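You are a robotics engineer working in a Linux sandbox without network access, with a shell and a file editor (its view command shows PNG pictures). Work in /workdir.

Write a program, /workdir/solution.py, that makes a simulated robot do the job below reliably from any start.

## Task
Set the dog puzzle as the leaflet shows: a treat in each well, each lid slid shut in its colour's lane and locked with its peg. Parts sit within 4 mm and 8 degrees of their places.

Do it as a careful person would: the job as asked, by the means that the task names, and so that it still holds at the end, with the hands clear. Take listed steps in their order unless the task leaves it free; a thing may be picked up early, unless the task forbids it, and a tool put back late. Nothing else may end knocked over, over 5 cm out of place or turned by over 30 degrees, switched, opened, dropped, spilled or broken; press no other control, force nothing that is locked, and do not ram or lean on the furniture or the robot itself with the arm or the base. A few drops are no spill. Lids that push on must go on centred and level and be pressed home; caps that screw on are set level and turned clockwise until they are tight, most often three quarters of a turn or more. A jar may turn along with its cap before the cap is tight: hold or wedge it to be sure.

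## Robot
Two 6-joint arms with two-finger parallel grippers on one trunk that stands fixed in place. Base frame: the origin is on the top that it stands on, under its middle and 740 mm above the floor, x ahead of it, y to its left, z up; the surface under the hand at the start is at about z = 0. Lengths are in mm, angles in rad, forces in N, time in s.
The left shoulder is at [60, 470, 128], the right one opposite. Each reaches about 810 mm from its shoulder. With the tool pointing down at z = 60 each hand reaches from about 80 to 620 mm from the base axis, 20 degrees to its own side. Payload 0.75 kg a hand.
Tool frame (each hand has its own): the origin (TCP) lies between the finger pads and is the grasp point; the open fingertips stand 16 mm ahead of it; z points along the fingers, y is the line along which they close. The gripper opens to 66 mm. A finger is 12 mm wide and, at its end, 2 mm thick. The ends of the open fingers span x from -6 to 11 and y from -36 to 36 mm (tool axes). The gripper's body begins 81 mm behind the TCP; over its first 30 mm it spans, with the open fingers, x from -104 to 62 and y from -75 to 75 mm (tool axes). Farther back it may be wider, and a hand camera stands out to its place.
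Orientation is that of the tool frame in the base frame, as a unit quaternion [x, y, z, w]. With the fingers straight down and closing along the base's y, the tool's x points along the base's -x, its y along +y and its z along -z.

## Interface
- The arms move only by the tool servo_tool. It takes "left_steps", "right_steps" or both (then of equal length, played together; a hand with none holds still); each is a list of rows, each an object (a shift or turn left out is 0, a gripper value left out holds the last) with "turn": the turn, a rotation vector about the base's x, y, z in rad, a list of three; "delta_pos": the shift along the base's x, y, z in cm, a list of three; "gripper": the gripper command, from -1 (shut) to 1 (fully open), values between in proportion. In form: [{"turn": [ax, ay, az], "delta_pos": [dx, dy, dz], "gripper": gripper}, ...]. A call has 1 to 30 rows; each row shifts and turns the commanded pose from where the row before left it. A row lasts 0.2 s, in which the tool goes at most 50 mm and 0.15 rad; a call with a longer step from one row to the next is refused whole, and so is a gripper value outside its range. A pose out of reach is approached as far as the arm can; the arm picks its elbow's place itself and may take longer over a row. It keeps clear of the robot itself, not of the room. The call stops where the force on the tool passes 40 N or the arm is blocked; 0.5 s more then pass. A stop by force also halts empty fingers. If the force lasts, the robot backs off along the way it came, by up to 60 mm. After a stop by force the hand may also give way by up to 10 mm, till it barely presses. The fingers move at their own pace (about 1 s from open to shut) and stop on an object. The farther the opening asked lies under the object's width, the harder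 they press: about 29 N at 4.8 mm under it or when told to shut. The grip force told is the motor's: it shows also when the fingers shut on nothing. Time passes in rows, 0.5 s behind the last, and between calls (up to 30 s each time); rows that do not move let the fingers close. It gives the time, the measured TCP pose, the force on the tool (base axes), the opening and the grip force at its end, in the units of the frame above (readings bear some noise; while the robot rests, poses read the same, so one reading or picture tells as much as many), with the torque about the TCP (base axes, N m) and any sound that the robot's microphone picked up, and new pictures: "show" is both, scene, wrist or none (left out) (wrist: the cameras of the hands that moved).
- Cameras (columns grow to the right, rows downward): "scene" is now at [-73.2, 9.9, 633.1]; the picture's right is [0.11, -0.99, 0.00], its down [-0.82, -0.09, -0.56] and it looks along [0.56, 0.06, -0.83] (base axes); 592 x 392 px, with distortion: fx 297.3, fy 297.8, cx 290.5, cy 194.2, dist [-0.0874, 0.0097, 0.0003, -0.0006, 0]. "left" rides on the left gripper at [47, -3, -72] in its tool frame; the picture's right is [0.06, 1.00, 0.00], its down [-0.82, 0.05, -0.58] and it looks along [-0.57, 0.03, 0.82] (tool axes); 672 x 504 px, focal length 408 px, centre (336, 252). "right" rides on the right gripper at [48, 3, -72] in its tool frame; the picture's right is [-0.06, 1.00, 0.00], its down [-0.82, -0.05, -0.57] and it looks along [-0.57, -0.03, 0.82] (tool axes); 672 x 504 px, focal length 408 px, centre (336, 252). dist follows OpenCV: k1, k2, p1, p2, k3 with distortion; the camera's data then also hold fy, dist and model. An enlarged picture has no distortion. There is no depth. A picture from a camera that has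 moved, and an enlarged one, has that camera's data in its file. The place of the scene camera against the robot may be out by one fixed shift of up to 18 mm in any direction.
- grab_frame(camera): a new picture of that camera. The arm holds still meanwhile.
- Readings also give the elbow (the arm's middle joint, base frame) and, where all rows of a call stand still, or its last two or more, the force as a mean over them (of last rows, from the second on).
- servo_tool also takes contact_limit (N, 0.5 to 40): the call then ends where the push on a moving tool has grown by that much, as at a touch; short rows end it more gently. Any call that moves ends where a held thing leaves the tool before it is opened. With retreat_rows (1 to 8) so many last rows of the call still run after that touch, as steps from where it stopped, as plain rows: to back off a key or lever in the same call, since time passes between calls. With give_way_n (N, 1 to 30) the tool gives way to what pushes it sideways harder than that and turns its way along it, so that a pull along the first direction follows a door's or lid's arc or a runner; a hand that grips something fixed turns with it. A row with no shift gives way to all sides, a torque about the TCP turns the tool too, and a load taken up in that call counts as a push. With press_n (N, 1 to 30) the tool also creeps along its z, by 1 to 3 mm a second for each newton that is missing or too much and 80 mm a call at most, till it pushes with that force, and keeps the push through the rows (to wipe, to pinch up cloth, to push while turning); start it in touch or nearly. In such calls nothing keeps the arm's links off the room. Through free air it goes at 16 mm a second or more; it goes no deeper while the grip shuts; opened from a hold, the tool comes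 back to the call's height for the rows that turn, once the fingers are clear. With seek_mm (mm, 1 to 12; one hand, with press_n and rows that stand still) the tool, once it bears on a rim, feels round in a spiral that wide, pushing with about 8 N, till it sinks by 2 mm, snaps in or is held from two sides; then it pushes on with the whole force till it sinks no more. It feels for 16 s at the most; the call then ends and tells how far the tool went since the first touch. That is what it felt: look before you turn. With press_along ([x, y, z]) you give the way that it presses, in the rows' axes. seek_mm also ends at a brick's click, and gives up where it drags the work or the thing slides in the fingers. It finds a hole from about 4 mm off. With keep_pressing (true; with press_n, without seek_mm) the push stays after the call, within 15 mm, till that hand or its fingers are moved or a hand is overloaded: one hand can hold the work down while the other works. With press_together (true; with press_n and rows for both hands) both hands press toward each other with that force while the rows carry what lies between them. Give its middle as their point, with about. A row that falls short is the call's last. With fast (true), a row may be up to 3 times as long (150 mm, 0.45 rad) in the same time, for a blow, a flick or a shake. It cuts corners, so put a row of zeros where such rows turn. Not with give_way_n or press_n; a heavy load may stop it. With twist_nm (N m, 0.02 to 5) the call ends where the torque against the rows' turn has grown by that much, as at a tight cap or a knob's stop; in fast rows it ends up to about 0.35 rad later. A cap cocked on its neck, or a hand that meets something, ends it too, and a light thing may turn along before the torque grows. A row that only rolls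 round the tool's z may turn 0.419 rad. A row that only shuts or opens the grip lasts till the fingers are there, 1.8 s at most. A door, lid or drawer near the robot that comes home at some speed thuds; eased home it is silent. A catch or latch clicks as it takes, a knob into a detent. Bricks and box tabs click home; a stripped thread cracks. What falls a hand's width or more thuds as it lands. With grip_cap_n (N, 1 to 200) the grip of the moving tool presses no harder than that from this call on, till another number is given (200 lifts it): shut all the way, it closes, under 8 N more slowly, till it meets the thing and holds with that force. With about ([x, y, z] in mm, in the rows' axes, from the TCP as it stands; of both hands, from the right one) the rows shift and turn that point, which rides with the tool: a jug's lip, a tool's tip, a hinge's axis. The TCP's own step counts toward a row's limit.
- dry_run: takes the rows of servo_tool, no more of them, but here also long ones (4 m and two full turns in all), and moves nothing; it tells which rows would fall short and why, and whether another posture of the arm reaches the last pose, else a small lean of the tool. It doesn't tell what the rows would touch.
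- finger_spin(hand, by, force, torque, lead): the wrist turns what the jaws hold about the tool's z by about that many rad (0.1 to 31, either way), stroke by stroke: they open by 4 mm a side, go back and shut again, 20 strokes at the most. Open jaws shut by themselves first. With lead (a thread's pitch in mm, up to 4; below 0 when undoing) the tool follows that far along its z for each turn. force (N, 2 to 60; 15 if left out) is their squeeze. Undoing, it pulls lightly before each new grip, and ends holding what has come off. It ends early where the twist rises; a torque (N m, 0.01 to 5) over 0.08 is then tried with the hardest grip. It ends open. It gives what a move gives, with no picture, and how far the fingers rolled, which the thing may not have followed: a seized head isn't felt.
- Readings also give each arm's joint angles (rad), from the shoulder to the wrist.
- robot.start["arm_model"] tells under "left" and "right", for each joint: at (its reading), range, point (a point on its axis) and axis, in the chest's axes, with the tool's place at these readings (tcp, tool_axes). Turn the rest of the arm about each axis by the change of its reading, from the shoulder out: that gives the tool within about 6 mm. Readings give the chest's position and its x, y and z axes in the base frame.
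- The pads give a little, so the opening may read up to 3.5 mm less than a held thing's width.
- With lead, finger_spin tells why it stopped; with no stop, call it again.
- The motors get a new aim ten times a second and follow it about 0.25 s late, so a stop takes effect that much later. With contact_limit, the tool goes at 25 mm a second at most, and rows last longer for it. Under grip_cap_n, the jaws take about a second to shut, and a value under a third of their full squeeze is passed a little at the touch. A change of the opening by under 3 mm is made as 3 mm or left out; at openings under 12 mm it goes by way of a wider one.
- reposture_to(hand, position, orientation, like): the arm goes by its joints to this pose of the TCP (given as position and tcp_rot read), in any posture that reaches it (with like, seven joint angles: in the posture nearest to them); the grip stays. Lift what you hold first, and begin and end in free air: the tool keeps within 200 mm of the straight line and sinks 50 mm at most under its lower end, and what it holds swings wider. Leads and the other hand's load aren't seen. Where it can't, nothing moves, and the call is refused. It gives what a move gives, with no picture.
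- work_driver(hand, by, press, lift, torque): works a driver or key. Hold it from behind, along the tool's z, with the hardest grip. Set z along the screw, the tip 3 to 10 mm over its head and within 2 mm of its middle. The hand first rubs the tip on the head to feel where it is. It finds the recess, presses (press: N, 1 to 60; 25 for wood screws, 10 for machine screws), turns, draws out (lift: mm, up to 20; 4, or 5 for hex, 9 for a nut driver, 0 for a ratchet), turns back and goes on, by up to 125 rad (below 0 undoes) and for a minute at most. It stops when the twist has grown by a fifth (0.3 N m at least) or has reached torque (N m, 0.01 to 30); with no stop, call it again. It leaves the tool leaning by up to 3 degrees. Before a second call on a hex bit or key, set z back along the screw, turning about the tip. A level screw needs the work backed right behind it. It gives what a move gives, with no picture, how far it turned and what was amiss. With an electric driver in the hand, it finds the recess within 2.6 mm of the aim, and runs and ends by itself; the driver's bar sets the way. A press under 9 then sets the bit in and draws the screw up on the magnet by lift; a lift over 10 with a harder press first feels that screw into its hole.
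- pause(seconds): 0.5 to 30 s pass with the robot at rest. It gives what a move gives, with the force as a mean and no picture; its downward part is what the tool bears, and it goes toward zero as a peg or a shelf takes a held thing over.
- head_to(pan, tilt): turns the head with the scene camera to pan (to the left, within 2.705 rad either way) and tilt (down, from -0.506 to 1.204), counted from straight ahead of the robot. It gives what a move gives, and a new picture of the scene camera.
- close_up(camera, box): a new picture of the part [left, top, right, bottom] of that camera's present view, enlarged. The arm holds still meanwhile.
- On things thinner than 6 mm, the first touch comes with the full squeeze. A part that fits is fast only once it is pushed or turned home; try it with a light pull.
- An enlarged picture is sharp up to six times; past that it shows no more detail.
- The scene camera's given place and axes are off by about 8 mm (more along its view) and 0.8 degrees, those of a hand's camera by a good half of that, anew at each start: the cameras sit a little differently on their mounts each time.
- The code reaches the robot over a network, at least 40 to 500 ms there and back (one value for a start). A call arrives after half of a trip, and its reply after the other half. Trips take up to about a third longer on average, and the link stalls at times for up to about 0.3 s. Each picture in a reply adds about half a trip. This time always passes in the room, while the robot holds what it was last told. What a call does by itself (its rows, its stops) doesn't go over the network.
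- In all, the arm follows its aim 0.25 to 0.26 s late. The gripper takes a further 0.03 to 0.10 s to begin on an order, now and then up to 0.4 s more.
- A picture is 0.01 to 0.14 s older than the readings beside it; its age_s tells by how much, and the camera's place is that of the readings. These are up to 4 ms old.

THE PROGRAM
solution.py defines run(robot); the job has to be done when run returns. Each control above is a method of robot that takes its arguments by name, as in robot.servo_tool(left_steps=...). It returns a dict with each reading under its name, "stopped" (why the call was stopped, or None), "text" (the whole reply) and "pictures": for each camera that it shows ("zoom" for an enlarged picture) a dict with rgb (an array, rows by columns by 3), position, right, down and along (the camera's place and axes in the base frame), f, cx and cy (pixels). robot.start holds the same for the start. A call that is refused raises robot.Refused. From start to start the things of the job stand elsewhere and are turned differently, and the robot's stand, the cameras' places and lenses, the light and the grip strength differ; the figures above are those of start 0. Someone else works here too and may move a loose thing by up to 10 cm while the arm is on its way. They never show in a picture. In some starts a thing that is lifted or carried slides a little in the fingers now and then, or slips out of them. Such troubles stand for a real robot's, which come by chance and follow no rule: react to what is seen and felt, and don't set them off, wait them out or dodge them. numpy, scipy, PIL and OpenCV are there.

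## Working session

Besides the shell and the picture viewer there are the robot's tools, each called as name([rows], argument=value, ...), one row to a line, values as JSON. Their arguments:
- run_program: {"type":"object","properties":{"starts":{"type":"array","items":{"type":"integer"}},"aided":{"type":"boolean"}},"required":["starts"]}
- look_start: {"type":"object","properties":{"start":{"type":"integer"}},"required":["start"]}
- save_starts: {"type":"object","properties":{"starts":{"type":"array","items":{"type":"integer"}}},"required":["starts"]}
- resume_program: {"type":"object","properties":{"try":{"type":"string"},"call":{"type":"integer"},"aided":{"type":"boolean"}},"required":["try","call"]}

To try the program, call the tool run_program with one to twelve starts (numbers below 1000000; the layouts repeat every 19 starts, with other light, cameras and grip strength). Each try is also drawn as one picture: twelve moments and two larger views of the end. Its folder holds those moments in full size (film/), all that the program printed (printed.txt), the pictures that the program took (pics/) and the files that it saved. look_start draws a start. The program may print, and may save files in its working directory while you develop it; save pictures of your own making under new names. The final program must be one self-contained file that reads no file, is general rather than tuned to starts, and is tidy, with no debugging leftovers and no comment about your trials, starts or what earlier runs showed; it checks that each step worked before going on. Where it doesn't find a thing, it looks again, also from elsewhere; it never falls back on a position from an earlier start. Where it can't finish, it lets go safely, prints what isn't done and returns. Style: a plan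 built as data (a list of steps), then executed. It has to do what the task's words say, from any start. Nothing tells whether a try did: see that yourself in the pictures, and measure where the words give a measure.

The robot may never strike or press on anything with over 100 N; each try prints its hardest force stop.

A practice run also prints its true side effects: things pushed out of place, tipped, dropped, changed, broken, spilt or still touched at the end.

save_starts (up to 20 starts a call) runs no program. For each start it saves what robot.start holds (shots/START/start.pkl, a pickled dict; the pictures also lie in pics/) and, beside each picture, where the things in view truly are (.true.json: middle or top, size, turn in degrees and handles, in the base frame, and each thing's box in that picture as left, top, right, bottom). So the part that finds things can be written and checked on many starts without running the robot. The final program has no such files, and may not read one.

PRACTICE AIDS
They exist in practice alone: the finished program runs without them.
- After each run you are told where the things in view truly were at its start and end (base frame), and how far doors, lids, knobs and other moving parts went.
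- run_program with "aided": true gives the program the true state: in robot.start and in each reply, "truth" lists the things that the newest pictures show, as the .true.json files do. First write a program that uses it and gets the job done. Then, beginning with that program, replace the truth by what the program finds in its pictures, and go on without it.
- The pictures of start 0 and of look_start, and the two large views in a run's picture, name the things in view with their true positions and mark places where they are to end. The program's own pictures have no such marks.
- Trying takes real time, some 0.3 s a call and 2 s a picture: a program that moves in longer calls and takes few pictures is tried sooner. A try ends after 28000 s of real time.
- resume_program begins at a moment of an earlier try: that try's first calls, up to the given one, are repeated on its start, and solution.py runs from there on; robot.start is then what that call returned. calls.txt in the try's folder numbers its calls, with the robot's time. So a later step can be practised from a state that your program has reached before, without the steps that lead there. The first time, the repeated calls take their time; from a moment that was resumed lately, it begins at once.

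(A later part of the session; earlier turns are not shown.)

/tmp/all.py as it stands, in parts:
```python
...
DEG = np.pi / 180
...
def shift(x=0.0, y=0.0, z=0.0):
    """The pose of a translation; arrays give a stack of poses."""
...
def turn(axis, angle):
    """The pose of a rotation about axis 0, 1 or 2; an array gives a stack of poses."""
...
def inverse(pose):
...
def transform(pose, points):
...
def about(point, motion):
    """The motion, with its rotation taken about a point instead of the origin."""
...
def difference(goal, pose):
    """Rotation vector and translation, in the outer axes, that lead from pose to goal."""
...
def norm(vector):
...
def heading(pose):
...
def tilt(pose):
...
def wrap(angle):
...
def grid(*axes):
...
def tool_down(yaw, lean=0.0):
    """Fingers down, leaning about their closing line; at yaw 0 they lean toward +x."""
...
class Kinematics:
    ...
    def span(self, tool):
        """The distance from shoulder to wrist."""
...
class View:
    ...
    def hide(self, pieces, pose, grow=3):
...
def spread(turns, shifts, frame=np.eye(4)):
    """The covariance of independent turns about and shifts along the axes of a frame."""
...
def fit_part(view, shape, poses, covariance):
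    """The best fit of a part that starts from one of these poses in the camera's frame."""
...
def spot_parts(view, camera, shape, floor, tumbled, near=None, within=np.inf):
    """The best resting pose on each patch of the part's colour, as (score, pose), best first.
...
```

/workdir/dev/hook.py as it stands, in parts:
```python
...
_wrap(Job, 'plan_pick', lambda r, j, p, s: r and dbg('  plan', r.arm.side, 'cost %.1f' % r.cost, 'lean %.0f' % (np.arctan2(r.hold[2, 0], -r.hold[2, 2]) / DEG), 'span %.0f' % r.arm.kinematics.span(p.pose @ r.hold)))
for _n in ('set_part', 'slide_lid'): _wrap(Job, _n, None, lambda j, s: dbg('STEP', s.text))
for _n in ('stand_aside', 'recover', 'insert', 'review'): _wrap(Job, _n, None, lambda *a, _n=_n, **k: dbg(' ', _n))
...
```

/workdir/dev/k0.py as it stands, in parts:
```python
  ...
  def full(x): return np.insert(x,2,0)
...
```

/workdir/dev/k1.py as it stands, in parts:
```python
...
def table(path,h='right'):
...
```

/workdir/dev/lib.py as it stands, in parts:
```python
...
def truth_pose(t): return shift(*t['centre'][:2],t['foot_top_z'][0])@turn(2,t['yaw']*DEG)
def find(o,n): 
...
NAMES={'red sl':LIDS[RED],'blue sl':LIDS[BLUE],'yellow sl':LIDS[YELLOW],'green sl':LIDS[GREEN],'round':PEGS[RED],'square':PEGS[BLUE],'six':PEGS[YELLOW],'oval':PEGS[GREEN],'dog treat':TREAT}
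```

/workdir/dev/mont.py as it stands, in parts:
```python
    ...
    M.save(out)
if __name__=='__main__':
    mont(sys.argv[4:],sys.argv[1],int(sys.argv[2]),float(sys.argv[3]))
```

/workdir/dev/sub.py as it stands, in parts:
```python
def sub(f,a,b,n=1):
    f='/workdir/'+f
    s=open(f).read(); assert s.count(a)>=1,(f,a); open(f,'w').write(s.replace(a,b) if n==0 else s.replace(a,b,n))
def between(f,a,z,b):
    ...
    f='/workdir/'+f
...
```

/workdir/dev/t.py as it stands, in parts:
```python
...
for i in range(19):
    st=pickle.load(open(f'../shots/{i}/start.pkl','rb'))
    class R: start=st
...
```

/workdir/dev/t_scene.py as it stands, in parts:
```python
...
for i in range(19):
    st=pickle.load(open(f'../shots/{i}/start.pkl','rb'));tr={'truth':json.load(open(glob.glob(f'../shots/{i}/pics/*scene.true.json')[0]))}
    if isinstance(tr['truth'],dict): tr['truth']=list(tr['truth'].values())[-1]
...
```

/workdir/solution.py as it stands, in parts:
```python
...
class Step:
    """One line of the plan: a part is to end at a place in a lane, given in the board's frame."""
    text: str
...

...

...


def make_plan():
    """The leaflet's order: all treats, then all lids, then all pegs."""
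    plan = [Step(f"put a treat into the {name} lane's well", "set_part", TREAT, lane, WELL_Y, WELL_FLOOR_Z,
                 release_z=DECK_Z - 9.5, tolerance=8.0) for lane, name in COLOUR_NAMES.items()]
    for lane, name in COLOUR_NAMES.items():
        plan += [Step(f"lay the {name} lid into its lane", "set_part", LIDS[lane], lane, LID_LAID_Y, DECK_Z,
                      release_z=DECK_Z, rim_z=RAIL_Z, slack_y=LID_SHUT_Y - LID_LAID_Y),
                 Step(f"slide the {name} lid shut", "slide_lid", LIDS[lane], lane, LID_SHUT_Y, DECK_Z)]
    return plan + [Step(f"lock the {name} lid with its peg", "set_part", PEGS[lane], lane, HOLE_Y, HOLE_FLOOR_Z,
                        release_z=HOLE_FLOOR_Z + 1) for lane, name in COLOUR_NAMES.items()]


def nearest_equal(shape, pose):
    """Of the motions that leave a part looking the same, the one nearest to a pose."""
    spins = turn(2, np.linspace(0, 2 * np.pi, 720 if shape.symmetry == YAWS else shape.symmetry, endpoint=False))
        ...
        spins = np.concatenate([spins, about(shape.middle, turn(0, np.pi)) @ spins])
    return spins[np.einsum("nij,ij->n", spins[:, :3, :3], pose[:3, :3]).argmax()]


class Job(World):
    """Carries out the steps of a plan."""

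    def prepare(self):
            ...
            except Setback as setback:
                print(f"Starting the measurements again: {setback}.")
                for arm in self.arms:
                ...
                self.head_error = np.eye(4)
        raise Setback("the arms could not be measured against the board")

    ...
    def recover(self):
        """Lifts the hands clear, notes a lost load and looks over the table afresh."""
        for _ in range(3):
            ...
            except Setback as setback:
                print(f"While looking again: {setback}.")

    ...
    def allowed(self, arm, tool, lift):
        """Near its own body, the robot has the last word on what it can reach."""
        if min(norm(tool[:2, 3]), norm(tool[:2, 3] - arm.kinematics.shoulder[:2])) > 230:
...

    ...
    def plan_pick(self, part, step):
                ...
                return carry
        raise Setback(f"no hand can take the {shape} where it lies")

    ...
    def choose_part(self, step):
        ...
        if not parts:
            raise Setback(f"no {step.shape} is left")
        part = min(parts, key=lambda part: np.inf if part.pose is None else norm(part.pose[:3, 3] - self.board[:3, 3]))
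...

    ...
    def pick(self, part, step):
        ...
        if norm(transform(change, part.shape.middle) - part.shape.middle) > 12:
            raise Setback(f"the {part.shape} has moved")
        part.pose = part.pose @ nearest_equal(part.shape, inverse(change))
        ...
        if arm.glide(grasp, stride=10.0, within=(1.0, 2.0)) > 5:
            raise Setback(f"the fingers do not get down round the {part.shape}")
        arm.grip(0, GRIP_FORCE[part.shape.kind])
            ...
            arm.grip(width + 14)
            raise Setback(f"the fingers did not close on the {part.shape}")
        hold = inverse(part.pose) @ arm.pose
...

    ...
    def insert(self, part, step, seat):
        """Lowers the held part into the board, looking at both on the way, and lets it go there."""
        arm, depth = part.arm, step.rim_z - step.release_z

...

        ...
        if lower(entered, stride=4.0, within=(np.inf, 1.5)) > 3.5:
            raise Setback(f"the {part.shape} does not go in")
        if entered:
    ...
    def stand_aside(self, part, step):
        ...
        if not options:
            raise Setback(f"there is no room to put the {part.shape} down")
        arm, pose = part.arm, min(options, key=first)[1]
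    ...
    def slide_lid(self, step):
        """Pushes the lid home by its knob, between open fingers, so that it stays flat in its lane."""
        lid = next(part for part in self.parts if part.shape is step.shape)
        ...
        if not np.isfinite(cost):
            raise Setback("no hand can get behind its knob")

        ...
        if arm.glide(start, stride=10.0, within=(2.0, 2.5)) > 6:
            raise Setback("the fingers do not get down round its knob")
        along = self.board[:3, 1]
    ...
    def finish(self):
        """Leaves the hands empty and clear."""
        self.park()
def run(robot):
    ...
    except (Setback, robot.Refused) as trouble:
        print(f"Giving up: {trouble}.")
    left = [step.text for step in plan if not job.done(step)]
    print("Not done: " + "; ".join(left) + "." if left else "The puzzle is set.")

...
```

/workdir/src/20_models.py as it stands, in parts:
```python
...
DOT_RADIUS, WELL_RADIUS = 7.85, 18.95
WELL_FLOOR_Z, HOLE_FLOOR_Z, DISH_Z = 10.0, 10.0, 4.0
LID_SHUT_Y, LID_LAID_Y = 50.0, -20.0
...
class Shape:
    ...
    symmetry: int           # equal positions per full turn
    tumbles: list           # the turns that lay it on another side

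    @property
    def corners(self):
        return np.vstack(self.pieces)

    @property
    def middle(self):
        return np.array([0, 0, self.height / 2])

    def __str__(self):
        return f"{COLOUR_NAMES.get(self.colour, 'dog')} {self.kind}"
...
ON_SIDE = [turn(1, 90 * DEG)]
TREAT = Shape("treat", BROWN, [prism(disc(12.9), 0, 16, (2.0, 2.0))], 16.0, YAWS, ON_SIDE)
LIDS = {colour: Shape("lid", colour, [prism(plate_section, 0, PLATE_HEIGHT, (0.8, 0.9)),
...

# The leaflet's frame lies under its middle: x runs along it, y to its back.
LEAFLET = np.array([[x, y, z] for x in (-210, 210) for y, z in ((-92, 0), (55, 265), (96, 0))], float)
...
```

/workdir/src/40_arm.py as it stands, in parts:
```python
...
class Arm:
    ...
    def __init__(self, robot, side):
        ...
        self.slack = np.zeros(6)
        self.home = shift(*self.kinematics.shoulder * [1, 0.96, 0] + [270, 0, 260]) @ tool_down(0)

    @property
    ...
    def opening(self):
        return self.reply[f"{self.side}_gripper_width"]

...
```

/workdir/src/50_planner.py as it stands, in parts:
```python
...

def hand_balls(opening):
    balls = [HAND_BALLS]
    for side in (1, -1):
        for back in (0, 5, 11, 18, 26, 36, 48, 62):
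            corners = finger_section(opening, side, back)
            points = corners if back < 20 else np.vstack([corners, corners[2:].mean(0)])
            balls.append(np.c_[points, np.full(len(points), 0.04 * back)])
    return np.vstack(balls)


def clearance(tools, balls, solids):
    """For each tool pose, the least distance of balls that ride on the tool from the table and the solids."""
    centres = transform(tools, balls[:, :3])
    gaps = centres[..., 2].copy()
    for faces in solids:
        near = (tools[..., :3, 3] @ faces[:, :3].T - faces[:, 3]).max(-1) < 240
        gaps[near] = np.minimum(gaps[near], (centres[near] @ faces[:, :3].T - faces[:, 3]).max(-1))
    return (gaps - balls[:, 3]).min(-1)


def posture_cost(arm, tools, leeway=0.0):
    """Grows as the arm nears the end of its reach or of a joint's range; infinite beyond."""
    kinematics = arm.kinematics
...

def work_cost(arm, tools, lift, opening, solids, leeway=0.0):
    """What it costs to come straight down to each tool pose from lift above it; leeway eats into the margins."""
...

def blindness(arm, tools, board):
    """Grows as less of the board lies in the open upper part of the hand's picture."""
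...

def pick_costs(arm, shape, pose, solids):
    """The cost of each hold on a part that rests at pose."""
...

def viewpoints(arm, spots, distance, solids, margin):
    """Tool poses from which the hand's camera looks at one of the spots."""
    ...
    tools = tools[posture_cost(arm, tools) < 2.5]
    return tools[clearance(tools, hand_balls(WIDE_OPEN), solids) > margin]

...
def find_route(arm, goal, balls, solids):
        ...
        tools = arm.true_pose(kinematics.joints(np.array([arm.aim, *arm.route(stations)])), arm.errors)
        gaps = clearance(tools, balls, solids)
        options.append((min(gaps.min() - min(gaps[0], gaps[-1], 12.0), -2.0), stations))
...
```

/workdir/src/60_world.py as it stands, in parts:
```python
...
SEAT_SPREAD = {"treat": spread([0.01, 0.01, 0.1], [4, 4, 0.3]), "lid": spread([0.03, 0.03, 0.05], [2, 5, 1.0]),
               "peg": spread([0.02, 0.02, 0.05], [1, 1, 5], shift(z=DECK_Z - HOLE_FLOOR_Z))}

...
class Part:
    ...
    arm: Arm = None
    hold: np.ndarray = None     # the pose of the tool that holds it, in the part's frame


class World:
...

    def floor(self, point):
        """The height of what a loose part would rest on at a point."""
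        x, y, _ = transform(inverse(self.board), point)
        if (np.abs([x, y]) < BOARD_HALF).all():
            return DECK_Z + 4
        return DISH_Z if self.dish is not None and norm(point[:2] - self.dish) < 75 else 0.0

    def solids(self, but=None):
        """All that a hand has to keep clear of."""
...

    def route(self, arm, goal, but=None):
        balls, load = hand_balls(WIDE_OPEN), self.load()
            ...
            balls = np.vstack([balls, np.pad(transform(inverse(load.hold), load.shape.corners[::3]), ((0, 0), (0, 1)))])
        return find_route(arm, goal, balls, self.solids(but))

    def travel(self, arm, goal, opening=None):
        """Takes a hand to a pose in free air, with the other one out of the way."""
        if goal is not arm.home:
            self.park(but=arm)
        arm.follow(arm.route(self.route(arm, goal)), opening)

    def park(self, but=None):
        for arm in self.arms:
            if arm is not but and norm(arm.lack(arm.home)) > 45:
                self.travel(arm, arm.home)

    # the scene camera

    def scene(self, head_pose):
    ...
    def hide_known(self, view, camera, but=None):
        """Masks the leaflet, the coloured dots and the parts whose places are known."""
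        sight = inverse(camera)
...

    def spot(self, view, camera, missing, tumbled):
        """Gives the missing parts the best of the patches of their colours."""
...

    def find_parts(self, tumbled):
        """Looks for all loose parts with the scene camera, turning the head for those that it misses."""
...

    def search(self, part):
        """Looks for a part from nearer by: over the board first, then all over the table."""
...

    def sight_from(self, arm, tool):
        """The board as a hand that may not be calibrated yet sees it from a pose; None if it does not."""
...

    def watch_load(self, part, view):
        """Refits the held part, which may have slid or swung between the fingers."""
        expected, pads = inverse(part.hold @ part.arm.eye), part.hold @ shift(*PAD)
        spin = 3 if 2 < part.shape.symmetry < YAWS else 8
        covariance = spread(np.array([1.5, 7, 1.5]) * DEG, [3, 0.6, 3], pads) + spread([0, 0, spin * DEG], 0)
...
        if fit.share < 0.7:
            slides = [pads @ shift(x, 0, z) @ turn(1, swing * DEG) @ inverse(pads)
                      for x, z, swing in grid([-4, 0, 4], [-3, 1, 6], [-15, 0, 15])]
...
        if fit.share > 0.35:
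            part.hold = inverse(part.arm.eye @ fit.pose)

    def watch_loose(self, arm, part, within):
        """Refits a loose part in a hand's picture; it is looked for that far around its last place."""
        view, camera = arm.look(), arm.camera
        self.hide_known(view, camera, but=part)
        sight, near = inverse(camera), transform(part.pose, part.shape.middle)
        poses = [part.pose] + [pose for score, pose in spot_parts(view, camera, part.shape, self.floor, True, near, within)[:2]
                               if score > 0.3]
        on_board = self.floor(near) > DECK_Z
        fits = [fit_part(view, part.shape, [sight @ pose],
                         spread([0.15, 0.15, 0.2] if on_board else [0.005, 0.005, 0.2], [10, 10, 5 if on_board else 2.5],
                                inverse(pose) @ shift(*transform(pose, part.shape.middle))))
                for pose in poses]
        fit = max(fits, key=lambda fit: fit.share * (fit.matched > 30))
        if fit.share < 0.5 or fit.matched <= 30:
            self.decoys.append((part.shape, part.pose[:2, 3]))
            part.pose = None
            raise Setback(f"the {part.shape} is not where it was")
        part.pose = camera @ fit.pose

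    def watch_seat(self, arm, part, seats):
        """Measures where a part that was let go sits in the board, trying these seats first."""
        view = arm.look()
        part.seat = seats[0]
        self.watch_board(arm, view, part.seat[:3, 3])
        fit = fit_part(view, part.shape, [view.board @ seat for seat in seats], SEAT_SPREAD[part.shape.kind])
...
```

```bash
cd /workdir/dev; python - <<'E'
from sub import *
# ---- models
sub('src/20_models.py','WELL_FLOOR_Z, HOLE_FLOOR_Z, DISH_Z = 10.0, 10.0, 4.0','FLOOR_Z = 10.0              # of the wells and the holes')
sub('src/20_models.py','''    tumbles: list           # the turns that lay it on another side
''','''    tumbles: list           # the turns that lay it on another side
    seats: np.ndarray       # where the board can hold it, in the board's frame
''')
between('src/20_models.py','TREAT = Shape','# The leaflet','''TREAT = Shape("treat", BROWN, [prism(disc(12.9), 0, 16, (2.0, 2.0))], 16.0, YAWS, ON_SIDE,
              shift(list(LANE_X.values()), WELL_Y, FLOOR_Z))
LIDS = {colour: Shape("lid", colour, [prism(plate_section, 0, PLATE_HEIGHT, (0.8, 0.9)),
                                      prism(disc(KNOB_RADIUS), PLATE_HEIGHT, 31, (0.0, 2.0))], 31.0, 2,
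                      [turn(1, 121 * DEG), turn(0, 129 * DEG), turn(1, 180 * DEG)],
                      shift(x, np.arange(LID_SHUT_Y, -45, -5), DECK_Z))
        for colour, x in LANE_X.items()}
PEGS = {colour: Shape("peg", colour, [prism(lambda grow, c=colour: peg_section(c, grow), 0, 52, (1.8, 2.2))],
                      52.0, symmetry, [turn(0, 90 * DEG)] if colour == GREEN else ON_SIDE,
                      shift(LANE_X[colour], HOLE_Y, np.arange(FLOOR_Z, DECK_Z, 5)))
        for colour, symmetry in {RED: YAWS, BLUE: 4, YELLOW: 6, GREEN: 2}.items()}

''')
sub('src/20_models.py','''    def __str__(self):''','''    @property
    def ends(self):
        """The motions that leave it looking the same, with either end up."""
        return [np.eye(4)] if self.kind == "lid" else [np.eye(4), about(self.middle, turn(0, np.pi))]

    def __str__(self):''')
# ---- arm
sub('src/40_arm.py','''        self.home = shift(*self.kinematics.shoulder * [1, 0.96, 0] + [270, 0, 260]) @ tool_down(0)
''','''        self.mishaps = []                   # poses at which something went wrong
        self.home = shift(*self.kinematics.shoulder * [1, 0.96, 0] + [270, 0, 260]) @ tool_down(0)
''')
# ---- planner
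between('src/50_planner.py','def hand_balls','def posture_cost','''def hand_balls(opening):
    balls = [HAND_BALLS]
    for side in (1, -1):
        for back in (0, 4, 8, 12, 16, 21, 27, 35, 46, 60):
            corners = finger_section(opening, side, back)
            points = corners if back < 20 else np.vstack([corners, corners[2:].mean(0)])
            balls.append(np.c_[points, np.full(len(points), 0.04 * back)])
    return np.vstack(balls)


def clearances(tools, balls, solids):
    """For each tool pose, the least distance of balls that ride on the tool from the table and from each solid."""
    centres = transform(tools, balls[:, :3])
    gaps = np.full(tools.shape[:-2] + (len(solids) + 1,), np.inf)
    gaps[..., -1] = (centres[..., 2] - balls[:, 3]).min(-1)
    for index, faces in enumerate(solids):
        near = (tools[..., :3, 3] @ faces[:, :3].T - faces[:, 3]).max(-1) < 240
        gaps[near, index] = ((centres[near] @ faces[:, :3].T - faces[:, 3]).max(-1) - balls[:, 3]).min(-1)
    return gaps


''')
between('src/50_planner.py','def work_cost','def blindness','''def lean_of(tools):
    return np.arccos(np.clip(-tools[..., 2, 2], -1, 1))


def mishap_cost(arm, tools):
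    """Makes a new try differ from those that went wrong."""
    return sum(2.0 * (norm(tools[..., :2, 3] - pose[:2, 3]) < 50) * ((tools[..., :3, :3] * pose[:3, :3]).sum((-1, -2)) > 2.8)
               for pose in arm.mishaps)


def work_cost(arm, tools, lift, opening, solids, leeway=0.0):
    """What it costs to come straight down to each tool pose from lift above it; leeway eats into the margins."""
    cost = posture_cost(arm, tools, leeway) + posture_cost(arm, shift(z=lift) @ tools, leeway)
    cost += 4 * lean_of(tools) ** 2 + mishap_cost(arm, tools)
    usable = np.isfinite(cost)
    gaps = np.min([clearances(shift(z=z) @ tools[usable], hand_balls(opening), solids) for z in (0, lift / 3, lift)], 0)
    cost[usable] += np.where(gaps > -leeway, 3 * np.exp(-np.maximum(gaps, -leeway) / 3), np.inf).sum(-1)
    return cost


''')
between('src/50_planner.py','def pick_costs','def viewpoints','''def on_flats(shape):
    """Which holds close on an upright part's narrowest side."""
    widths = grip_width(shape, holds(GRIP_HEIGHT[shape.kind]))
    return widths < widths.min() + 0.3


def hold_costs(arm, shape, pose, solids, spare, leeway=0.0):
    """The cost of each hold on a part at pose, with the fingers wider than the part by spare."""
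    options = holds(GRIP_HEIGHT[shape.kind])
    tools, widths = pose @ options, grip_width(shape, options)
    usable = (np.abs(tools[..., 2, 1]) < 0.2) & (lean_of(tools) < 65 * DEG)
    costs = np.full(widths.shape, np.inf)
    if usable.any():
        width = widths.min() if tilt(pose) < 45 * DEG else widths[usable].max()
        costs[usable] = work_cost(arm, tools[usable], lift_over(pose), width + spare, solids, leeway)
    return costs


def by_heading(costs):
    """The costs of the holds on an upright part, for each heading that it may be turned to."""
    return np.array([np.roll(costs, -spin, 0) for spin in range(YAWS)])


@dataclass
class Grasp:
    """A way to take a part: with which arm, by which of its ends and with which hold."""
    cost: float
    arm: Arm
    end: np.ndarray
    hold: np.ndarray


@dataclass
class Stage:
    """A bare place on the table, where a part can be stood and taken anew."""
    pose: np.ndarray
    holds: dict             # by arm, the cost of each heading and hold
    onward: np.ndarray      # by heading, the cost of taking the part from there to its seat


''')
sub('src/50_planner.py','return tools[clearance(tools, hand_balls(WIDE_OPEN), solids) > margin]','return tools[clearances(tools, hand_balls(WIDE_OPEN), solids).min(-1) > margin]')
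sub('src/50_planner.py','gaps = clearance(tools, balls, solids)','gaps = clearances(tools, balls, solids).min(-1)')
# ---- world
sub('src/60_world.py','DECK_Z - HOLE_FLOOR_Z','DECK_Z - FLOOR_Z')
sub('src/60_world.py','''    hold: np.ndarray = None     # the pose of the tool that holds it, in the part's frame
''','''    hold: np.ndarray = None     # the pose of the tool that holds it, in the part's frame
    troubles: int = 0           # how often no way to take it was found
''')
between('src/60_world.py','    def floor','    def solids','''    def floor(self, point):
        """The height of what a loose part would rest on at a point."""
        return DECK_Z + 4 if (np.abs(transform(inverse(self.board), point)[:2]) < BOARD_HALF).all() else 0.0

''')
between('src/60_world.py','    def travel','    # the scene camera','''    def travel(self, arm, goal, opening=None):
        """Takes a hand to a pose in free air, with the other one out of the way."""
        self.park(but=arm)
        arm.follow(arm.route(self.route(arm, goal)), opening)

    def park(self, but=None):
        """Takes the hands out of the way; one that holds a part stays low."""
        for arm in self.arms:
            home = shift(z=-125 * any(part.arm is arm for part in self.parts)) @ arm.home
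            if arm is not but and norm(arm.lack(home)) > 45:
                arm.follow(arm.route(self.route(arm, home)))

''')
sub('src/60_world.py','''    def route(self, arm, goal, but=None):''','''    def route(self, arm, goal):''')
sub('src/60_world.py','return find_route(arm, goal, balls, self.solids(but))','return find_route(arm, goal, balls, self.solids())')
sub('src/60_world.py','Masks the leaflet, the coloured dots and the parts','Masks the leaflet and the parts')
between('src/60_world.py','    def spot(self','    def find_parts','''    def doubt(self, shape, pose):
        return sum(0.3 for other, place in self.decoys if other is shape and norm(pose[:2, 3] - place) < 25)

    def spot(self, view, camera, missing, tumbled):
        """Gives the missing parts the best of the patches of their colours."""
        self.hide_known(view, camera)
        for colour in sorted({part.shape.colour for part in missing}):
            while wanted := {part.shape: part for part in missing if part.pose is None and part.shape.colour == colour}:
                options = [(score - self.doubt(shape, pose), pose, part) for shape, part in wanted.items()
                           for score, pose in spot_parts(view, camera, shape, self.floor, tumbled)]
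                score, pose, part = max(options, key=first, default=(0, None, None))
                if score < 0.3:
                    break
                part.pose = pose
                view.hide(part.shape.pieces, inverse(camera) @ pose, 1 + int(view.focal / 150))

''')
between('src/60_world.py','    def search','    def sight_from','''    def aim_at(self, spot, distance):
        """Takes the hand that suits best to where its camera looks down on a spot; gives that arm, or None."""
        options = []
        for arm in self.arms:
            tools = viewpoints(arm, [spot], distance, self.solids(), 20)
            way = np.abs(arm.joints_for(tools) - arm.joints_for(arm.pose)).max(-1, initial=0)
            costs = posture_cost(arm, tools) + mishap_cost(arm, tools) + 6 * (tools @ arm.eye)[:, 2, 2] + way
            options += [(cost, arm, tool) for cost, tool in zip(costs, tools)]
        _, arm, tool = min(options, key=first, default=(0, None, None))
        if arm:
            self.travel(arm, tool, WIDE_OPEN)
        return arm

    def search(self, part):
        """Looks for a part from nearer by: over the board first, then all over the table."""
        spots = [transform(self.board, [x, 0, DECK_Z]) for x in (-75, 75)]
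        spots += sorted(grid([40, 220, 400, 560], np.arange(-540, 541, 180), [0]), key=lambda spot: norm(spot - spots[0]))
        for spot in spots:
            if arm := self.aim_at(spot, 260):
                self.spot(arm.look(), arm.camera, [part], True)
            if part.pose is not None:
                return
        raise Setback(f"the {part.shape} is nowhere to be seen")

    def inspect(self, part):
        """Takes a close look at a part on the board."""
        spot = transform(self.pose_of(part), part.shape.middle)
        if arm := self.aim_at(spot, 185):
            self.watch_part(arm, part, 100 if part.shape.kind == "lid" else 40)

''')
between('src/60_world.py','    def watch_load',None,'''    def watch_load(self, part, view):
        """Refits the held part, which may have slid or swung between the fingers."""
        expected, pads = inverse(part.hold @ part.arm.eye), part.hold @ shift(*PAD)
        spin = 3 if 2 < part.shape.symmetry < YAWS else 8
        covariance = spread(np.array([1.5, 7, 1.5]) * DEG, [3, 0.6, 3], pads) + spread([0, 0, spin * DEG], 0)
        fit = fit_part(view, part.shape, [expected], covariance)
        if fit.share < 0.75:
            slides = [pads @ shift(x, 0, z) @ turn(1, swing * DEG) @ inverse(pads)
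                      for x, z, swing in grid([-4, 0, 4], [-3, 1, 6], [-15, 0, 15])]
            fit = fit_part(view, part.shape, [fit.pose] + [expected @ slide for slide in slides], covariance)
        if fit.share > 0.35:
            part.hold = inverse(part.arm.eye @ fit.pose)

    def watch_part(self, arm, part, within):
        """Refits a part that is not held; it is looked for that far around its last place."""
        view, camera, shape, last = arm.look(), arm.camera, part.shape, self.pose_of(part)
        near = transform(last, shape.middle)
        on_board, fits = self.floor(near) > 0, []
        if on_board:
            self.watch_board(arm, view, transform(inverse(self.board), near))
        self.hide_known(view, camera, but=part)
        seats = shape.seats[norm((self.board @ shape.seats)[:, :2, 3] - near[:2]) < within]
        if on_board and len(seats):
            fits.append(fit_part(view, shape, view.board @ seats, SEAT_SPREAD[shape.kind]))
        if not (fits and fits[0].share > 0.55 and fits[0].matched > 20):
            spotted = spot_parts(view, camera, shape, self.floor, True, near, within)[:2]
            turns, shifts = ([0.15, 0.15, 0.2], [10, 10, 5]) if on_board else ([0.005, 0.005, 0.2], [10, 10, 3])
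            fits += [fit_part(view, shape, [inverse(camera) @ pose],
                              spread(turns, shifts, inverse(pose) @ shift(*transform(pose, shape.middle))))
                     for pose in [last] + [pose for score, pose in spotted if score > 0.3]]
        fit = max(fits, key=lambda fit: fit.share * (fit.matched > 20))
        part.pose, part.seat = camera @ fit.pose, None
        if fit.share < 0.5 or fit.matched <= 20:
            self.decoys.append((shape, last[:2, 3]))
            part.pose = None
            raise Setback(f"the {shape} is not where it was")
''')
E
cat > ../src/70_job.py <<'E'
# ---------------------------------------------------------------- the job

GRIP_FORCE = {"treat": 5.0, "lid": 200.0, "peg": 200.0}
TRIES = 9
DIRECT_COST = 6.0           # above this, standing a part aside and taking it anew is considered


@dataclass(eq=False)
class Step:
    """One line of the plan: a part is to end at a place in a lane, given in the board's frame."""
    text: str
    action: str
    shape: Shape
    lane: int
    y: float
    z: float
    release_z: float = DECK_Z       # where the fingers let it go
    rim_z: float = DECK_Z           # the height from which on it is hemmed in
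    aim: float = 0.7                # how exactly it has to be over its place before it goes down
    leeway_x: float = 3.0           # how far off it may end across the lane
    leeway_y: tuple = (-3.0, 3.0)   # and along it

    @property
    def place(self):
        return shift(LANE_X[self.lane], self.y, self.z)

    def met_by(self, shape, seat):
        if shape is not self.shape or seat is None:
            return False
        x, y, z = seat[:3, 3] - self.place[:3, 3]
        spin = wrap(heading(seat) * shape.symmetry) / shape.symmetry
        return (abs(x) < self.leeway_x and self.leeway_y[0] < y < self.leeway_y[1] and abs(z) < 3.5
                and tilt(seat) < 5 * DEG and abs(spin) < 7.6 * DEG)


def make_plan():
    """The leaflet's order: all treats, then all lids, then all pegs."""
    plan = [Step(f"put a treat into the {name} lane's well", "set_part", TREAT, lane, WELL_Y, FLOOR_Z,
                 release_z=DECK_Z - 7, aim=1.2, leeway_x=8.0, leeway_y=(-8.0, 8.0))
            for lane, name in COLOUR_NAMES.items()]
    for lane, name in COLOUR_NAMES.items():
        plan += [Step(f"lay the {name} lid into its lane", "set_part", LIDS[lane], lane, LID_LAID_Y, DECK_Z,
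                      rim_z=RAIL_Z, leeway_y=(-25.0, 75.0)),
                 Step(f"slide the {name} lid shut", "slide_lid", LIDS[lane], lane, LID_SHUT_Y, DECK_Z)]
    return plan + [Step(f"lock the {name} lid with its peg", "set_part", PEGS[lane], lane, HOLE_Y, FLOOR_Z,
                        release_z=FLOOR_Z + 1) for lane, name in COLOUR_NAMES.items()]


def nearest_equal(shape, pose):
    """Of the motions that leave a part looking the same, the one nearest to a pose."""
    spins = turn(2, np.linspace(0, 2 * np.pi, 720 if shape.symmetry == YAWS else shape.symmetry, endpoint=False))
    spins = np.concatenate([end @ spins for end in shape.ends])
    return spins[np.einsum("nij,ij->n", spins[:, :3, :3], pose[:3, :3]).argmax()]


class Job(World):
    """Carries out the steps of a plan."""

    def __init__(self, robot, plan):
        super().__init__(robot)
        self.plan = plan

    def prepare(self):
        self.park()
        for arm in self.arms:
            for yaw in (0.5, -0.5, 1.0):
                if arm.find_fingers():
                    break
                self.travel(arm, arm.home @ turn(2, yaw))
        for _ in range(4):
            try:
                self.calibrate_arms()
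                return self.find_parts(tumbled=False)
            except Setback as setback:
                print(f"Starting the measurements again: {setback}.")
                for arm in self.arms:
                    arm.errors = np.zeros(18)
                self.head_error = np.eye(4)
        raise Setback("the arms could not be measured against the board")

    def done(self, step):
        return any(step.met_by(part.shape, part.seat) for part in self.parts)

    def ready(self, step):
        """Whether a step is open and the steps before it in its lane are done."""
        earlier = self.plan[:self.plan.index(step)]
        return not self.done(step) and all(self.done(other) for other in earlier if other.lane == step.lane)

    def settle(self, part):
        """Counts a part that was just seen as set if it is where a step wants it; tells whether it is."""
        seat = inverse(self.board) @ self.pose_of(part)
        if any(step.met_by(part.shape, seat) for step in self.plan):
            part.pose, part.seat = None, seat
        return part.seat is not None

    def execute(self):
        """Always takes the first step that is ready, and ends with a look at all that was set."""
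        tries, reviewed = dict.fromkeys(self.plan, 0), False
        while True:
            step = next((step for step in self.plan if self.ready(step) and tries[step] < TRIES), None)
            if step:
                tries[step] += 1
                self.attempt(step.text, getattr(self, step.action), step)
            elif reviewed:
                return
            reviewed = not step
            if not step or (tries[step] % 4 == 0 and not self.done(step)):
                self.review()

    def attempt(self, text, action, *arguments):
        try:
            action(*arguments)
        except Setback as setback:
            print(f"While trying to {text}: {setback}.")
            for arm in self.arms:
                arm.mishaps.append(arm.pose)
            self.recover()

    def recover(self):
        """Lifts the hands clear, notes a lost load and looks over the table afresh."""
        for _ in range(3):
            try:
                if load := self.load():
                    load.arm.grip(0)
                    if load.arm.opening < load.shape.width - 7:
                        load.arm = None
                for arm in self.arms:
                    below = transform(arm.pose, PAD)[2] - (45 if load and load.arm is arm else 5)
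                    arm.rise(CLEAR_Z - below)
                self.find_board()
                if not self.load():
                    self.find_parts(tumbled=True)
                return
            except Setback as setback:
                print(f"While looking again: {setback}.")

    def review(self):
        """Checks that the lids and pegs that were set are still in their places."""
        self.empty_hands()
        for part in sorted(self.parts, key=lambda part: part.shape.colour):
            if part.seat is not None and part.shape is not TREAT and not self.load():
                self.attempt(f"check the {part.shape}", self.check, part)

    def check(self, part):
        self.inspect(part)
        return self.settle(part)

    def empty_hands(self):
        for _ in range(3):
            if part := self.load():
                self.attempt(f"put the {part.shape} down", self.stand_aside, part)

    # choosing

    def allowed(self, arm, tool, lift):
        """Near its own body, the robot has the last word on what it can reach."""
        if min(norm(tool[:2, 3]), norm(tool[:2, 3] - arm.kinematics.shoulder[:2])) > 230:
            return True
        return arm.reaches(self.route(arm, shift(z=lift) @ tool) + [arm.joints_for(tool)])

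    def release_pose(self, step):
        return self.board @ shift(LANE_X[step.lane], step.y, step.release_z)

    def care_cost(self, arm, tools):
        """Setting a part into the board takes an upright hand and a good view."""
        return 6 * lean_of(tools) ** 2 + blindness(arm, shift(z=15) @ tools, self.board)

    def seat_costs(self, step, solids):
        """By arm, the cost of setting a step's part with each hold."""
        shape, pose = step.shape, self.release_pose(step)
        return {arm: by_heading(hold_costs(arm, shape, pose, solids, 6)
                                + self.care_cost(arm, pose @ holds(GRIP_HEIGHT[shape.kind])))[::YAWS // shape.symmetry].min(0)
                for arm in self.arms}

    def stages(self, part, step, giver):
        """Bare places that suit both the giving arm and the one that is to set the part."""
        solids = self.solids(but=part)
        seats = self.seat_costs(step, solids)
        taker = min(self.arms, key=lambda arm: seats[arm].min())
        spots = grid(np.arange(100, 521, 30), np.arange(-420, 421, 30), [0.0])
        gaps = np.min([(spots @ faces[:, :3].T - faces[:, 3])[:, :16:2].max(1) for faces in solids], 0)
        if self.dish is not None:
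            gaps = np.minimum(gaps, norm(spots[:, :2] - self.dish) - 95)
        costs = sum((norm(spots[:, :2] - arm.kinematics.shoulder[:2]) - 400) ** 2 / 100 for arm in (giver, taker))
        costs += 0.3 * norm(spots - self.release_pose(step)[:3, 3]) - 4 * np.minimum(gaps, 75)
        room = norm(part.shape.corners[:, :2]).max() + 12
        chosen = []
        for spot in spots[np.argsort(costs)][np.sort(np.argsort(np.argsort(costs))[gaps > room])]:
            if len(chosen) < 10 and all(norm(spot - other) > 45 for other in chosen):
                chosen.append(spot)
        stages = []
        for spot in chosen:
            tables = {arm: by_heading(hold_costs(arm, part.shape, shift(*spot), solids, 14)) for arm in self.arms}
            onward = np.min([(tables[arm] + seats[arm])[:, on_flats(part.shape)].min(1) for arm in self.arms], 0)
            stages.append(Stage(shift(*spot), tables, onward + 2))
        return stages

    def plan_pick(self, part, step):
        """The best way to take a loose part to its seat or to a place where it can be taken anew."""
        solids, shape, upright = self.solids(but=part), part.shape, tilt(part.pose) < 45 * DEG
        options, picks = holds(GRIP_HEIGHT[shape.kind]), []
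        for arm in self.arms:
            for end in shape.ends[:1 if upright else 2]:
                costs = hold_costs(arm, shape, part.pose @ end, solids, 14, 2.0 * min(part.troubles, 2))
                costs[~on_flats(shape) & upright] = np.inf
                picks.append((costs + 0.8 * (norm(arm.lack(arm.home)) < 45), arm, end))

        def grasps(onward):
            totals = [(costs + onward[arm], arm, end) for costs, arm, end in picks]
            best = [Grasp(costs.flat[index], arm, end, options.reshape(-1, 4, 4)[index])
                    for costs, arm, end in totals for index in np.argsort(costs, axis=None)[:12]]
            return sorted((grasp for grasp in best if np.isfinite(grasp.cost)), key=lambda grasp: grasp.cost)

        onward = self.seat_costs(step, solids)
        if not any(grasp.cost < DIRECT_COST + 1 for grasp in grasps(onward)):
            for stage in self.stages(part, step, min(picks, key=lambda pick: pick[0].min())[1]):
                onward = {arm: np.minimum(onward[arm], (stage.holds[arm] + stage.onward[:, None, None]).min(0))
                          for arm in self.arms}
        for grasp in grasps(onward):
            if self.allowed(grasp.arm, part.pose @ grasp.end @ grasp.hold, lift_over(part.pose)):
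                part.pose = part.pose @ grasp.end
                return grasp.arm, grasp.hold
        part.troubles += 1
        raise Setback(f"no hand can take the {shape} where it lies")

    def choose_part(self, step):
        """The part for a step; of the treats, the handiest loose one."""
        parts = [part for part in self.parts if part.shape is step.shape and part.seat is None]
        if not parts:
            raise Setback(f"no {step.shape} is left")
        part = min(parts, key=lambda part: 300 * part.troubles + (
            1000 if part.pose is None else norm(part.pose[:3, 3] - self.board[:3, 3])))
        if part.pose is None:
            self.search(part)
        return part

    # handling

    def set_part(self, step):
        part = self.load()
        if part and part.shape is not step.shape:
            return self.stand_aside(part)
        if not part:
            part = self.choose_part(step)
            if self.floor(transform(part.pose, part.shape.middle)) > 0 and self.check(part):
                return
            self.pick(part, step)
        goals = self.release_pose(step) @ turn(2, np.arange(step.shape.symmetry) * 2 * np.pi / step.shape.symmetry)
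        costs = self.costs_as_held(part, goals) + self.care_cost(part.arm, goals @ part.hold)
        if costs.min() < DIRECT_COST or costs.min() < self.best_stage(part, step)[0]:
            self.insert(part, step, inverse(self.board) @ goals[costs.argmin()])
        else:
            self.stand_aside(part)

    def costs_as_held(self, part, goals):
        return work_cost(part.arm, goals @ part.hold, lift_over(goals[0]), part.arm.opening + 7, self.solids(but=part), 2.0)

    def best_stage(self, part, step):
        """The cost and pose of the best place to stand the held part on its way to a step's seat."""
        options = [(np.inf, None)]
        for stage in self.stages(part, step, part.arm):
            poses = stage.pose @ turn(2, np.arange(YAWS) * 2 * np.pi / YAWS)
            options += zip(self.costs_as_held(part, poses) + np.minimum(stage.onward, 99), poses)
        return min(options, key=first)

    def pick(self, part, step):
        arm, hold = self.plan_pick(part, step)
        for _ in range(4):
            looker, hover = arm, shift(z=lift_over(part.pose)) @ part.pose @ hold
            self.travel(arm, hover, WIDE_OPEN)
            self.watch_part(arm, part, 45 if part.shape is TREAT else 130)
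            arm, hold = self.plan_pick(part, step)
            change = difference(shift(z=lift_over(part.pose)) @ part.pose @ hold, hover)
            if arm is looker and norm(change[:3]) < 25 * DEG and norm(change[3:]) < 30:
                break
        width, grasp = grip_width(part.shape, hold), part.pose @ hold
        above = transform(part.pose, part.shape.corners)[:, 2].max() + 14 - transform(grasp, PAD)[2]
        self.travel(arm, shift(z=lift_over(part.pose)) @ grasp)
        arm.glide(shift(z=above) @ grasp, within=(3.0, 5.0), opening=width + 14)
        before = part.pose
        self.watch_part(arm, part, 20)
        change = inverse(before) @ part.pose
        if norm(transform(change, part.shape.middle) - part.shape.middle) > 12:
            raise Setback(f"the {part.shape} has moved")
        part.pose = part.pose @ nearest_equal(part.shape, inverse(change))
        grasp = part.pose @ hold
        arm.glide(shift(z=above - 4) @ grasp, within=(2.0, 6.0))
        if arm.glide(grasp, stride=10.0, within=(1.0, 2.0)) > 5:
            raise Setback(f"the fingers do not get down round the {part.shape}")
        arm.grip(0, GRIP_FORCE[part.shape.kind])
        if not part.shape.width - 6 < arm.opening < width + 3:
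            arm.grip(width + 14)
            raise Setback(f"the fingers did not close on the {part.shape}")
        hold = inverse(part.pose) @ arm.pose
        part.hold = hold @ shift(y=transform(inverse(hold), GRIP_HEIGHT[part.shape.kind] * Z)[1])
        lift, part.arm, part.pose = lift_over(part.pose), arm, None
        arm.rise(lift)
        self.watch_load(part, arm.look())

    def let_go(self, part, pose):
        arm = part.arm
        part.arm, part.pose = None, pose
        arm.grip(arm.opening + 7)
        arm.rise(25)
        arm.rise(25, WIDE_OPEN)

    def insert(self, part, step, seat):
        """Lowers the held part into the board, looking at both on the way, and lets it go there."""
        arm, depth, lift = part.arm, step.rim_z - step.release_z, lift_over(seat)

        def lower(height, **options):
            return arm.glide(self.board @ shift(z=height) @ seat @ part.hold, inverse(part.hold)[:3, 3], **options)

        def watch():
            view = arm.look()
            self.watch_load(part, view)
            self.watch_board(arm, view, seat[:3, 3])
            if np.isinf(self.costs_as_held(part, self.board @ seat[None])[0]):
                raise Setback(f"the {part.shape} cannot be set the way it is held now")

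        self.travel(arm, self.board @ shift(z=lift) @ seat @ part.hold)
        watch()
        lower(lift - 5, within=(6.0, 12.0))
        lower(max(depth + 9, LIP_Z + 5 - step.release_z), within=(1.5, 3.0))
        watch()
        lower(depth + 4, stride=8.0, within=(step.aim, 2.0))
        entered = max(depth - 7, 0)
        if lower(entered, stride=4.0, within=(np.inf, 1.5)) > 3.5:
            raise Setback(f"the {part.shape} does not go in")
        if entered:
            left = (arm.pose @ inverse(part.hold) - self.board @ seat)[2, 3]
            arm.glide(shift(z=-left) @ arm.pose, stride=8.0, within=(np.inf, 1.5))
        self.let_go(part, self.board @ shift(z=step.z - step.release_z) @ seat)
        self.watch_part(arm, part, 30)
        if not self.settle(part):
            raise Setback(f"the {part.shape} does not sit right")

    def stand_aside(self, part):
        """Stands the held part on the table, where a hand can take it in a way that suits its seat."""
        steps = [step for step in self.plan if step.shape is part.shape]
        arm, (cost, pose) = part.arm, self.best_stage(part, min(steps, key=self.done))
        if np.isinf(cost):
            raise Setback(f"there is no room to put the {part.shape} down")
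        self.travel(arm, shift(z=lift_over(pose)) @ pose @ part.hold)
        self.watch_load(part, arm.look())
        tip = inverse(part.hold)[:3, 3]
        arm.glide(shift(z=10) @ pose @ part.hold, tip, within=(4.0, 4.0))
        arm.glide(shift(z=-2) @ pose @ part.hold, tip, stride=5.0, within=(np.inf, 2.0))
        self.let_go(part, pose)
        arm.rise(CLEAR_Z + 5 - transform(arm.pose, PAD)[2])

    def slide_lid(self, step):
        """Pushes the lid home by its knob, between open fingers, so that it stays flat in its lane."""
        self.empty_hands()
        lid = next(part for part in self.parts if part.shape is step.shape)
        opening, options = 2 * KNOB_RADIUS + 14, []
        cages = holds(22.0)[np.abs(holds(22.0)[..., 1, 1]) > 0.85]
        pushes = cages @ shift(y=np.sign(cages[:, 1, 1]) * 7)

        def in_lane(y):
            return self.board @ shift(LANE_X[step.lane], y, DECK_Z)

        for arm in self.arms:
            costs = sum(work_cost(arm, in_lane(y) @ pushes, 30, opening, self.solids(but=lid))
                        for y in (lid.seat[1, 3] - 7, LID_SHUT_Y + 3))
            turning = np.abs(arm.joints_for(in_lane(step.y) @ cages) - arm.joints_for(arm.pose)).max(-1)
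            costs += 0.5 * turning + 8 * (1 - np.abs(cages[:, 1, 1]))
            costs += 2 * blindness(arm, shift(z=40) @ in_lane(step.y) @ cages, self.board)
            options.append((costs.min(), arm, costs.argmin()))
        cost, arm, index = min(options, key=first)
        if np.isinf(cost) or self.load():
            raise Setback("no hand can get behind its knob")
        self.travel(arm, shift(z=35) @ in_lane(lid.seat[1, 3]) @ cages[index], WIDE_OPEN)
        self.watch_part(arm, lid, 30)
        if not self.settle(lid):
            raise Setback("it does not lie in its lane")
        start = in_lane(lid.seat[1, 3]) @ cages[index]
        arm.glide(shift(z=20) @ start, within=(3.0, 5.0), opening=opening)
        if arm.glide(start, stride=10.0, within=(2.0, 2.5)) > 6:
            raise Setback("the fingers do not get down round its knob")
        along = self.board[:3, 1]
        arm.glide(in_lane(LID_SHUT_Y - 8) @ pushes[index], way=along, stride=12.0, within=(2.0, 3.0))
        arm.glide(in_lane(LID_SHUT_Y + 1.5) @ pushes[index], way=along, stride=4.0, within=(np.inf, 2.0))
        lid.seat = shift(LANE_X[step.lane], transform(inverse(self.board), (arm.pose @ inverse(pushes[index]))[:3, 3])[1], DECK_Z)
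        arm.grip(opening + 8)
        arm.rise(25)
        arm.rise(20, WIDE_OPEN)
        self.watch_part(arm, lid, 100)
        self.settle(lid)

    def finish(self):
        """Leaves the hands empty and clear."""
        self.empty_hands()
        self.park()


def run(robot):
    job = Job(robot, make_plan())
    for phase in ((job.prepare, job.execute), (job.finish,)):
        try:
            for action in phase:
                action()
        except (Setback, robot.Refused) as trouble:
            print(f"Giving up: {trouble}.")
    left = [step.text for step in job.plan if not job.done(step)]
    print("Not done: " + "; ".join(left) + "." if left else "The puzzle is set.")
E
python - <<'E'
from sub import *
sub('src/20_models.py','''    @property
    def ends(self):''','''    @property
    def width(self):
        """Across its narrowest side, where the fingers take it."""
        return np.ptp(self.pieces[-1][:, :2], axis=0).min()

    @property
    def ends(self):''')
sub('src/70_job.py','''        for spot in spots[np.argsort(costs)][np.sort(np.argsort(np.argsort(costs))[gaps > room])]:''','''        for spot in spots[gaps > room][np.argsort(costs[gaps > room])]:''')
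E
cat > t_plan.py <<'E'
from lib import *
import pickle,json,time
def setup(i):
    st=pickle.load(open(f'../shots/{i}/start.pkl','rb'));tr=json.load(open(glob.glob(f'../shots/{i}/pics/*scene.true.json')[0]))
    tr={'truth':list(tr.values())[-1] if isinstance(tr,dict) else tr}
    class R:
        start=st
        class Refused(Exception): pass
        def dry_run(**k): return {'text':''}
    j=Job(R,make_plan());j.board=truth_pose(find(tr,'board'));t=find(tr,'leaflet');j.leaflet=truth_pose(t) if t else None
    for n,sh in NAMES.items():
        for p,t in zip([p for p in j.parts if p.shape is sh],[t for t in tr['truth'] if n in t['name']]): p.pose=truth_pose(t)
    j.dish=np.array(find(tr,'dish')['centre'][:2]);return j
def sim_step(j,p,st):
    s=''
    for k in range(4):
        arm,hold=j.plan_pick(p,st); span=arm.kinematics.span(p.pose@hold); lean=lean_of(p.pose@hold)
        p.arm,p.hold,p.pose=arm,hold,None; arm.reply=dict(arm.reply,**{arm.side+'_gripper_width':grip_width(p.shape,hold)-1})
        goals=j.release_pose(st)@turn(2,np.arange(st.shape.symmetry)*2*np.pi/st.shape.symmetry)
        costs=j.costs_as_held(p,goals)+j.care_cost(arm,goals@hold)
        s+=f"{arm.side[0]}{lean/DEG:.0f}"
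        if costs.min()<DIRECT_COST or costs.min()<j.best_stage(p,st)[0]:
            p.arm=None; return s+'/%.1f'%costs.min()
        c,p.pose=j.best_stage(p,st); p.arm=None
        if p.pose is None: return s+'NOROOM'
        s+='>'
    return s+'LOOP'
if __name__=='__main__':
  for i in (map(int,sys.argv[1:]) if sys.argv[1:] else range(19)):
    j=setup(i);s=f'{i}:';t0=time.time()
    for st in j.plan:
        if st.action=='slide_lid':
            [p for p in j.parts if p.shape is st.shape][0].seat=st.place;continue
        ps=[p for p in j.parts if p.shape is st.shape and p.seat is None and p.pose is not None]
        if not ps: s+=' ?';continue
        p=j.choose_part(st)
        try: s+=' '+sim_step(j,p,st)
        except Setback as e: s+=' FAIL'
        p.seat=st.place;p.pose=None;p.arm=None
    print(s,'%.0fs'%(time.time()-t0),flush=True)
E
(python t_plan.py 0 1 2 3 4 5 6 7 8 9 > /tmp/a.txt 2>&1 &  python t_plan.py 10 11 12 13 14 15 16 17 18 > /tmp/b.txt 2>&1; wait); cat /tmp/a.txt /tmp/b.txt
```

```text
0: r0>l10/4.3 r10/4.0 r0/2.2 r0/2.2 l0/0.4 l10/1.3 r0/0.4 r20/2.4 l10/0.9 l20/2.8 r0/0.3 l0>r0/0.5 18s
1: r0>l0/2.2 r0>l0/2.2 r0>l0/2.2 r10/5.1 l0/0.4 l0/0.4 l0/0.3 l0/0.4 r0>l0/0.5 l0/0.3 r30/3.2 l10/1.0 25s
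2: r0/4.9 r0/4.5 r0/6.1 r0>l10/3.5 l0/0.4 l10/1.2 l10/0.8 l20/2.1 r0/0.5 l0/0.4 r0/0.4 l20/3.1 13s
3: r0>l0/2.2 r0>l0/2.2 r20/5.9 r0/2.9 l0/0.4 l0/0.4 l0/0.7 l20/2.0 l20/1.8 l0/0.3 r10/1.7 r0/0.5 15s
4: r0>l0/2.2 r0>l0/2.2 r0>l0/2.8 r0>l20/6.0 l0/0.4 l0/0.6 l10/2.5 l30/4.0 r10/1.0 l0/0.3 r20/1.9 l30/5.0 22s
5: r0>l10/3.3 r10/3.3 r0/2.2 r0/2.2 l0/0.4 l0/0.4 l10/0.9 l20/3.0 r20/2.6 l0/0.3 r0/0.3 l30/3.9 9s
6: r0>l0/2.2 r10/4.1 r0/2.2 r0/2.2 l0/0.4 l0/0.4 l10/1.0 l30/4.0 l10/0.9 l0/0.3 r0/0.3 l30/4.7 9s
7: r0>l20/5.9 r0>l0/2.6 r0>l0/2.2 r10>l0/2.2 l10/0.9 l0/0.4 l0/0.3 l10/1.0 r10>l10/1.3 l0/0.3 r30/4.4 l20/2.3 27s
8: r0/2.2 r0/2.2 r0/3.4 r20/6.8 l30/3.4 l30/3.5 r30/3.6 r30/4.1 r0/0.5 l20/3.8 r0/0.5 l0>r20/2.2 12s
9: r0/2.2 r0/2.2 r0/2.1 r0/2.2 l0>r10/0.9 l20>r0/0.4 l20>r0/0.4 r20/2.1 r10/1.1 r30/4.2 r0/0.3 l0>r0/0.5 20s
10: r0>l0/2.2 r10/3.6 r0/2.2 r0/2.2 l0/0.4 l0/0.4 l20/1.7 r10/0.8 r20/2.6 l0/1.1 r0/0.3 l20>r0/0.5 15s
11: r0>l0/2.6 r10/5.0 r0/2.2 r0/2.2 l0/0.4 l10/0.8 l30/4.0 r20/2.4 r20/3.3 l10/2.2 r0/0.3 r0/0.5 8s
12: r0/2.2 r0/2.9 r0/2.4 r20/5.2 r20/1.8 l0/0.4 l0/0.3 l0/0.4 r0/0.4 l0/0.3 r0/1.4 l0/0.5 3s
13: r0/2.2 r0/2.2 r0/2.2 r10/4.3 r20/2.3 l30/3.5 l0>r10/0.7 l0>r10/0.8 r0/0.5 r10/0.9 r0/0.3 l0>r10/1.0 23s
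14: r0>l0/2.3 r10/3.7 r0/2.2 r0/2.2 l0/0.4 l0/0.8 l20/1.7 l0>r0/0.4 r20/3.4 l10/1.2 r10/0.8 l0>r0/0.5 21s
15: r0/2.3 r0/2.8 r20/6.0 r0>l0/2.2 l0>r0/0.4 r20/1.9 l10/1.5 l0/0.5 r0/0.5 r10/1.7 r30/4.0 l0/0.5 16s
16: r0/2.3 r10/3.2 r0>l0/2.1 r0>l0/2.2 l20/3.6 l10/1.7 l0/0.4 l0/0.4 r0/0.5 l10/1.3 l20/2.1 l0/0.5 18s
17: r0/2.4 r10/4.4 r0>l0/2.7 r0>l10/6.2 l10/0.9 l10/1.1 l20/2.4 l30/4.5 r0/0.5 l10/0.9 r10/1.7 l0>r30/5.5 23s
18: r0/2.5 r10/4.9 r0>l10/3.3 r0>l10/3.5 l0/0.4 l0/0.4 l0/0.4 l0/0.4 r0/0.5 l0/0.4 r20/1.9 l0/0.5 17s
```

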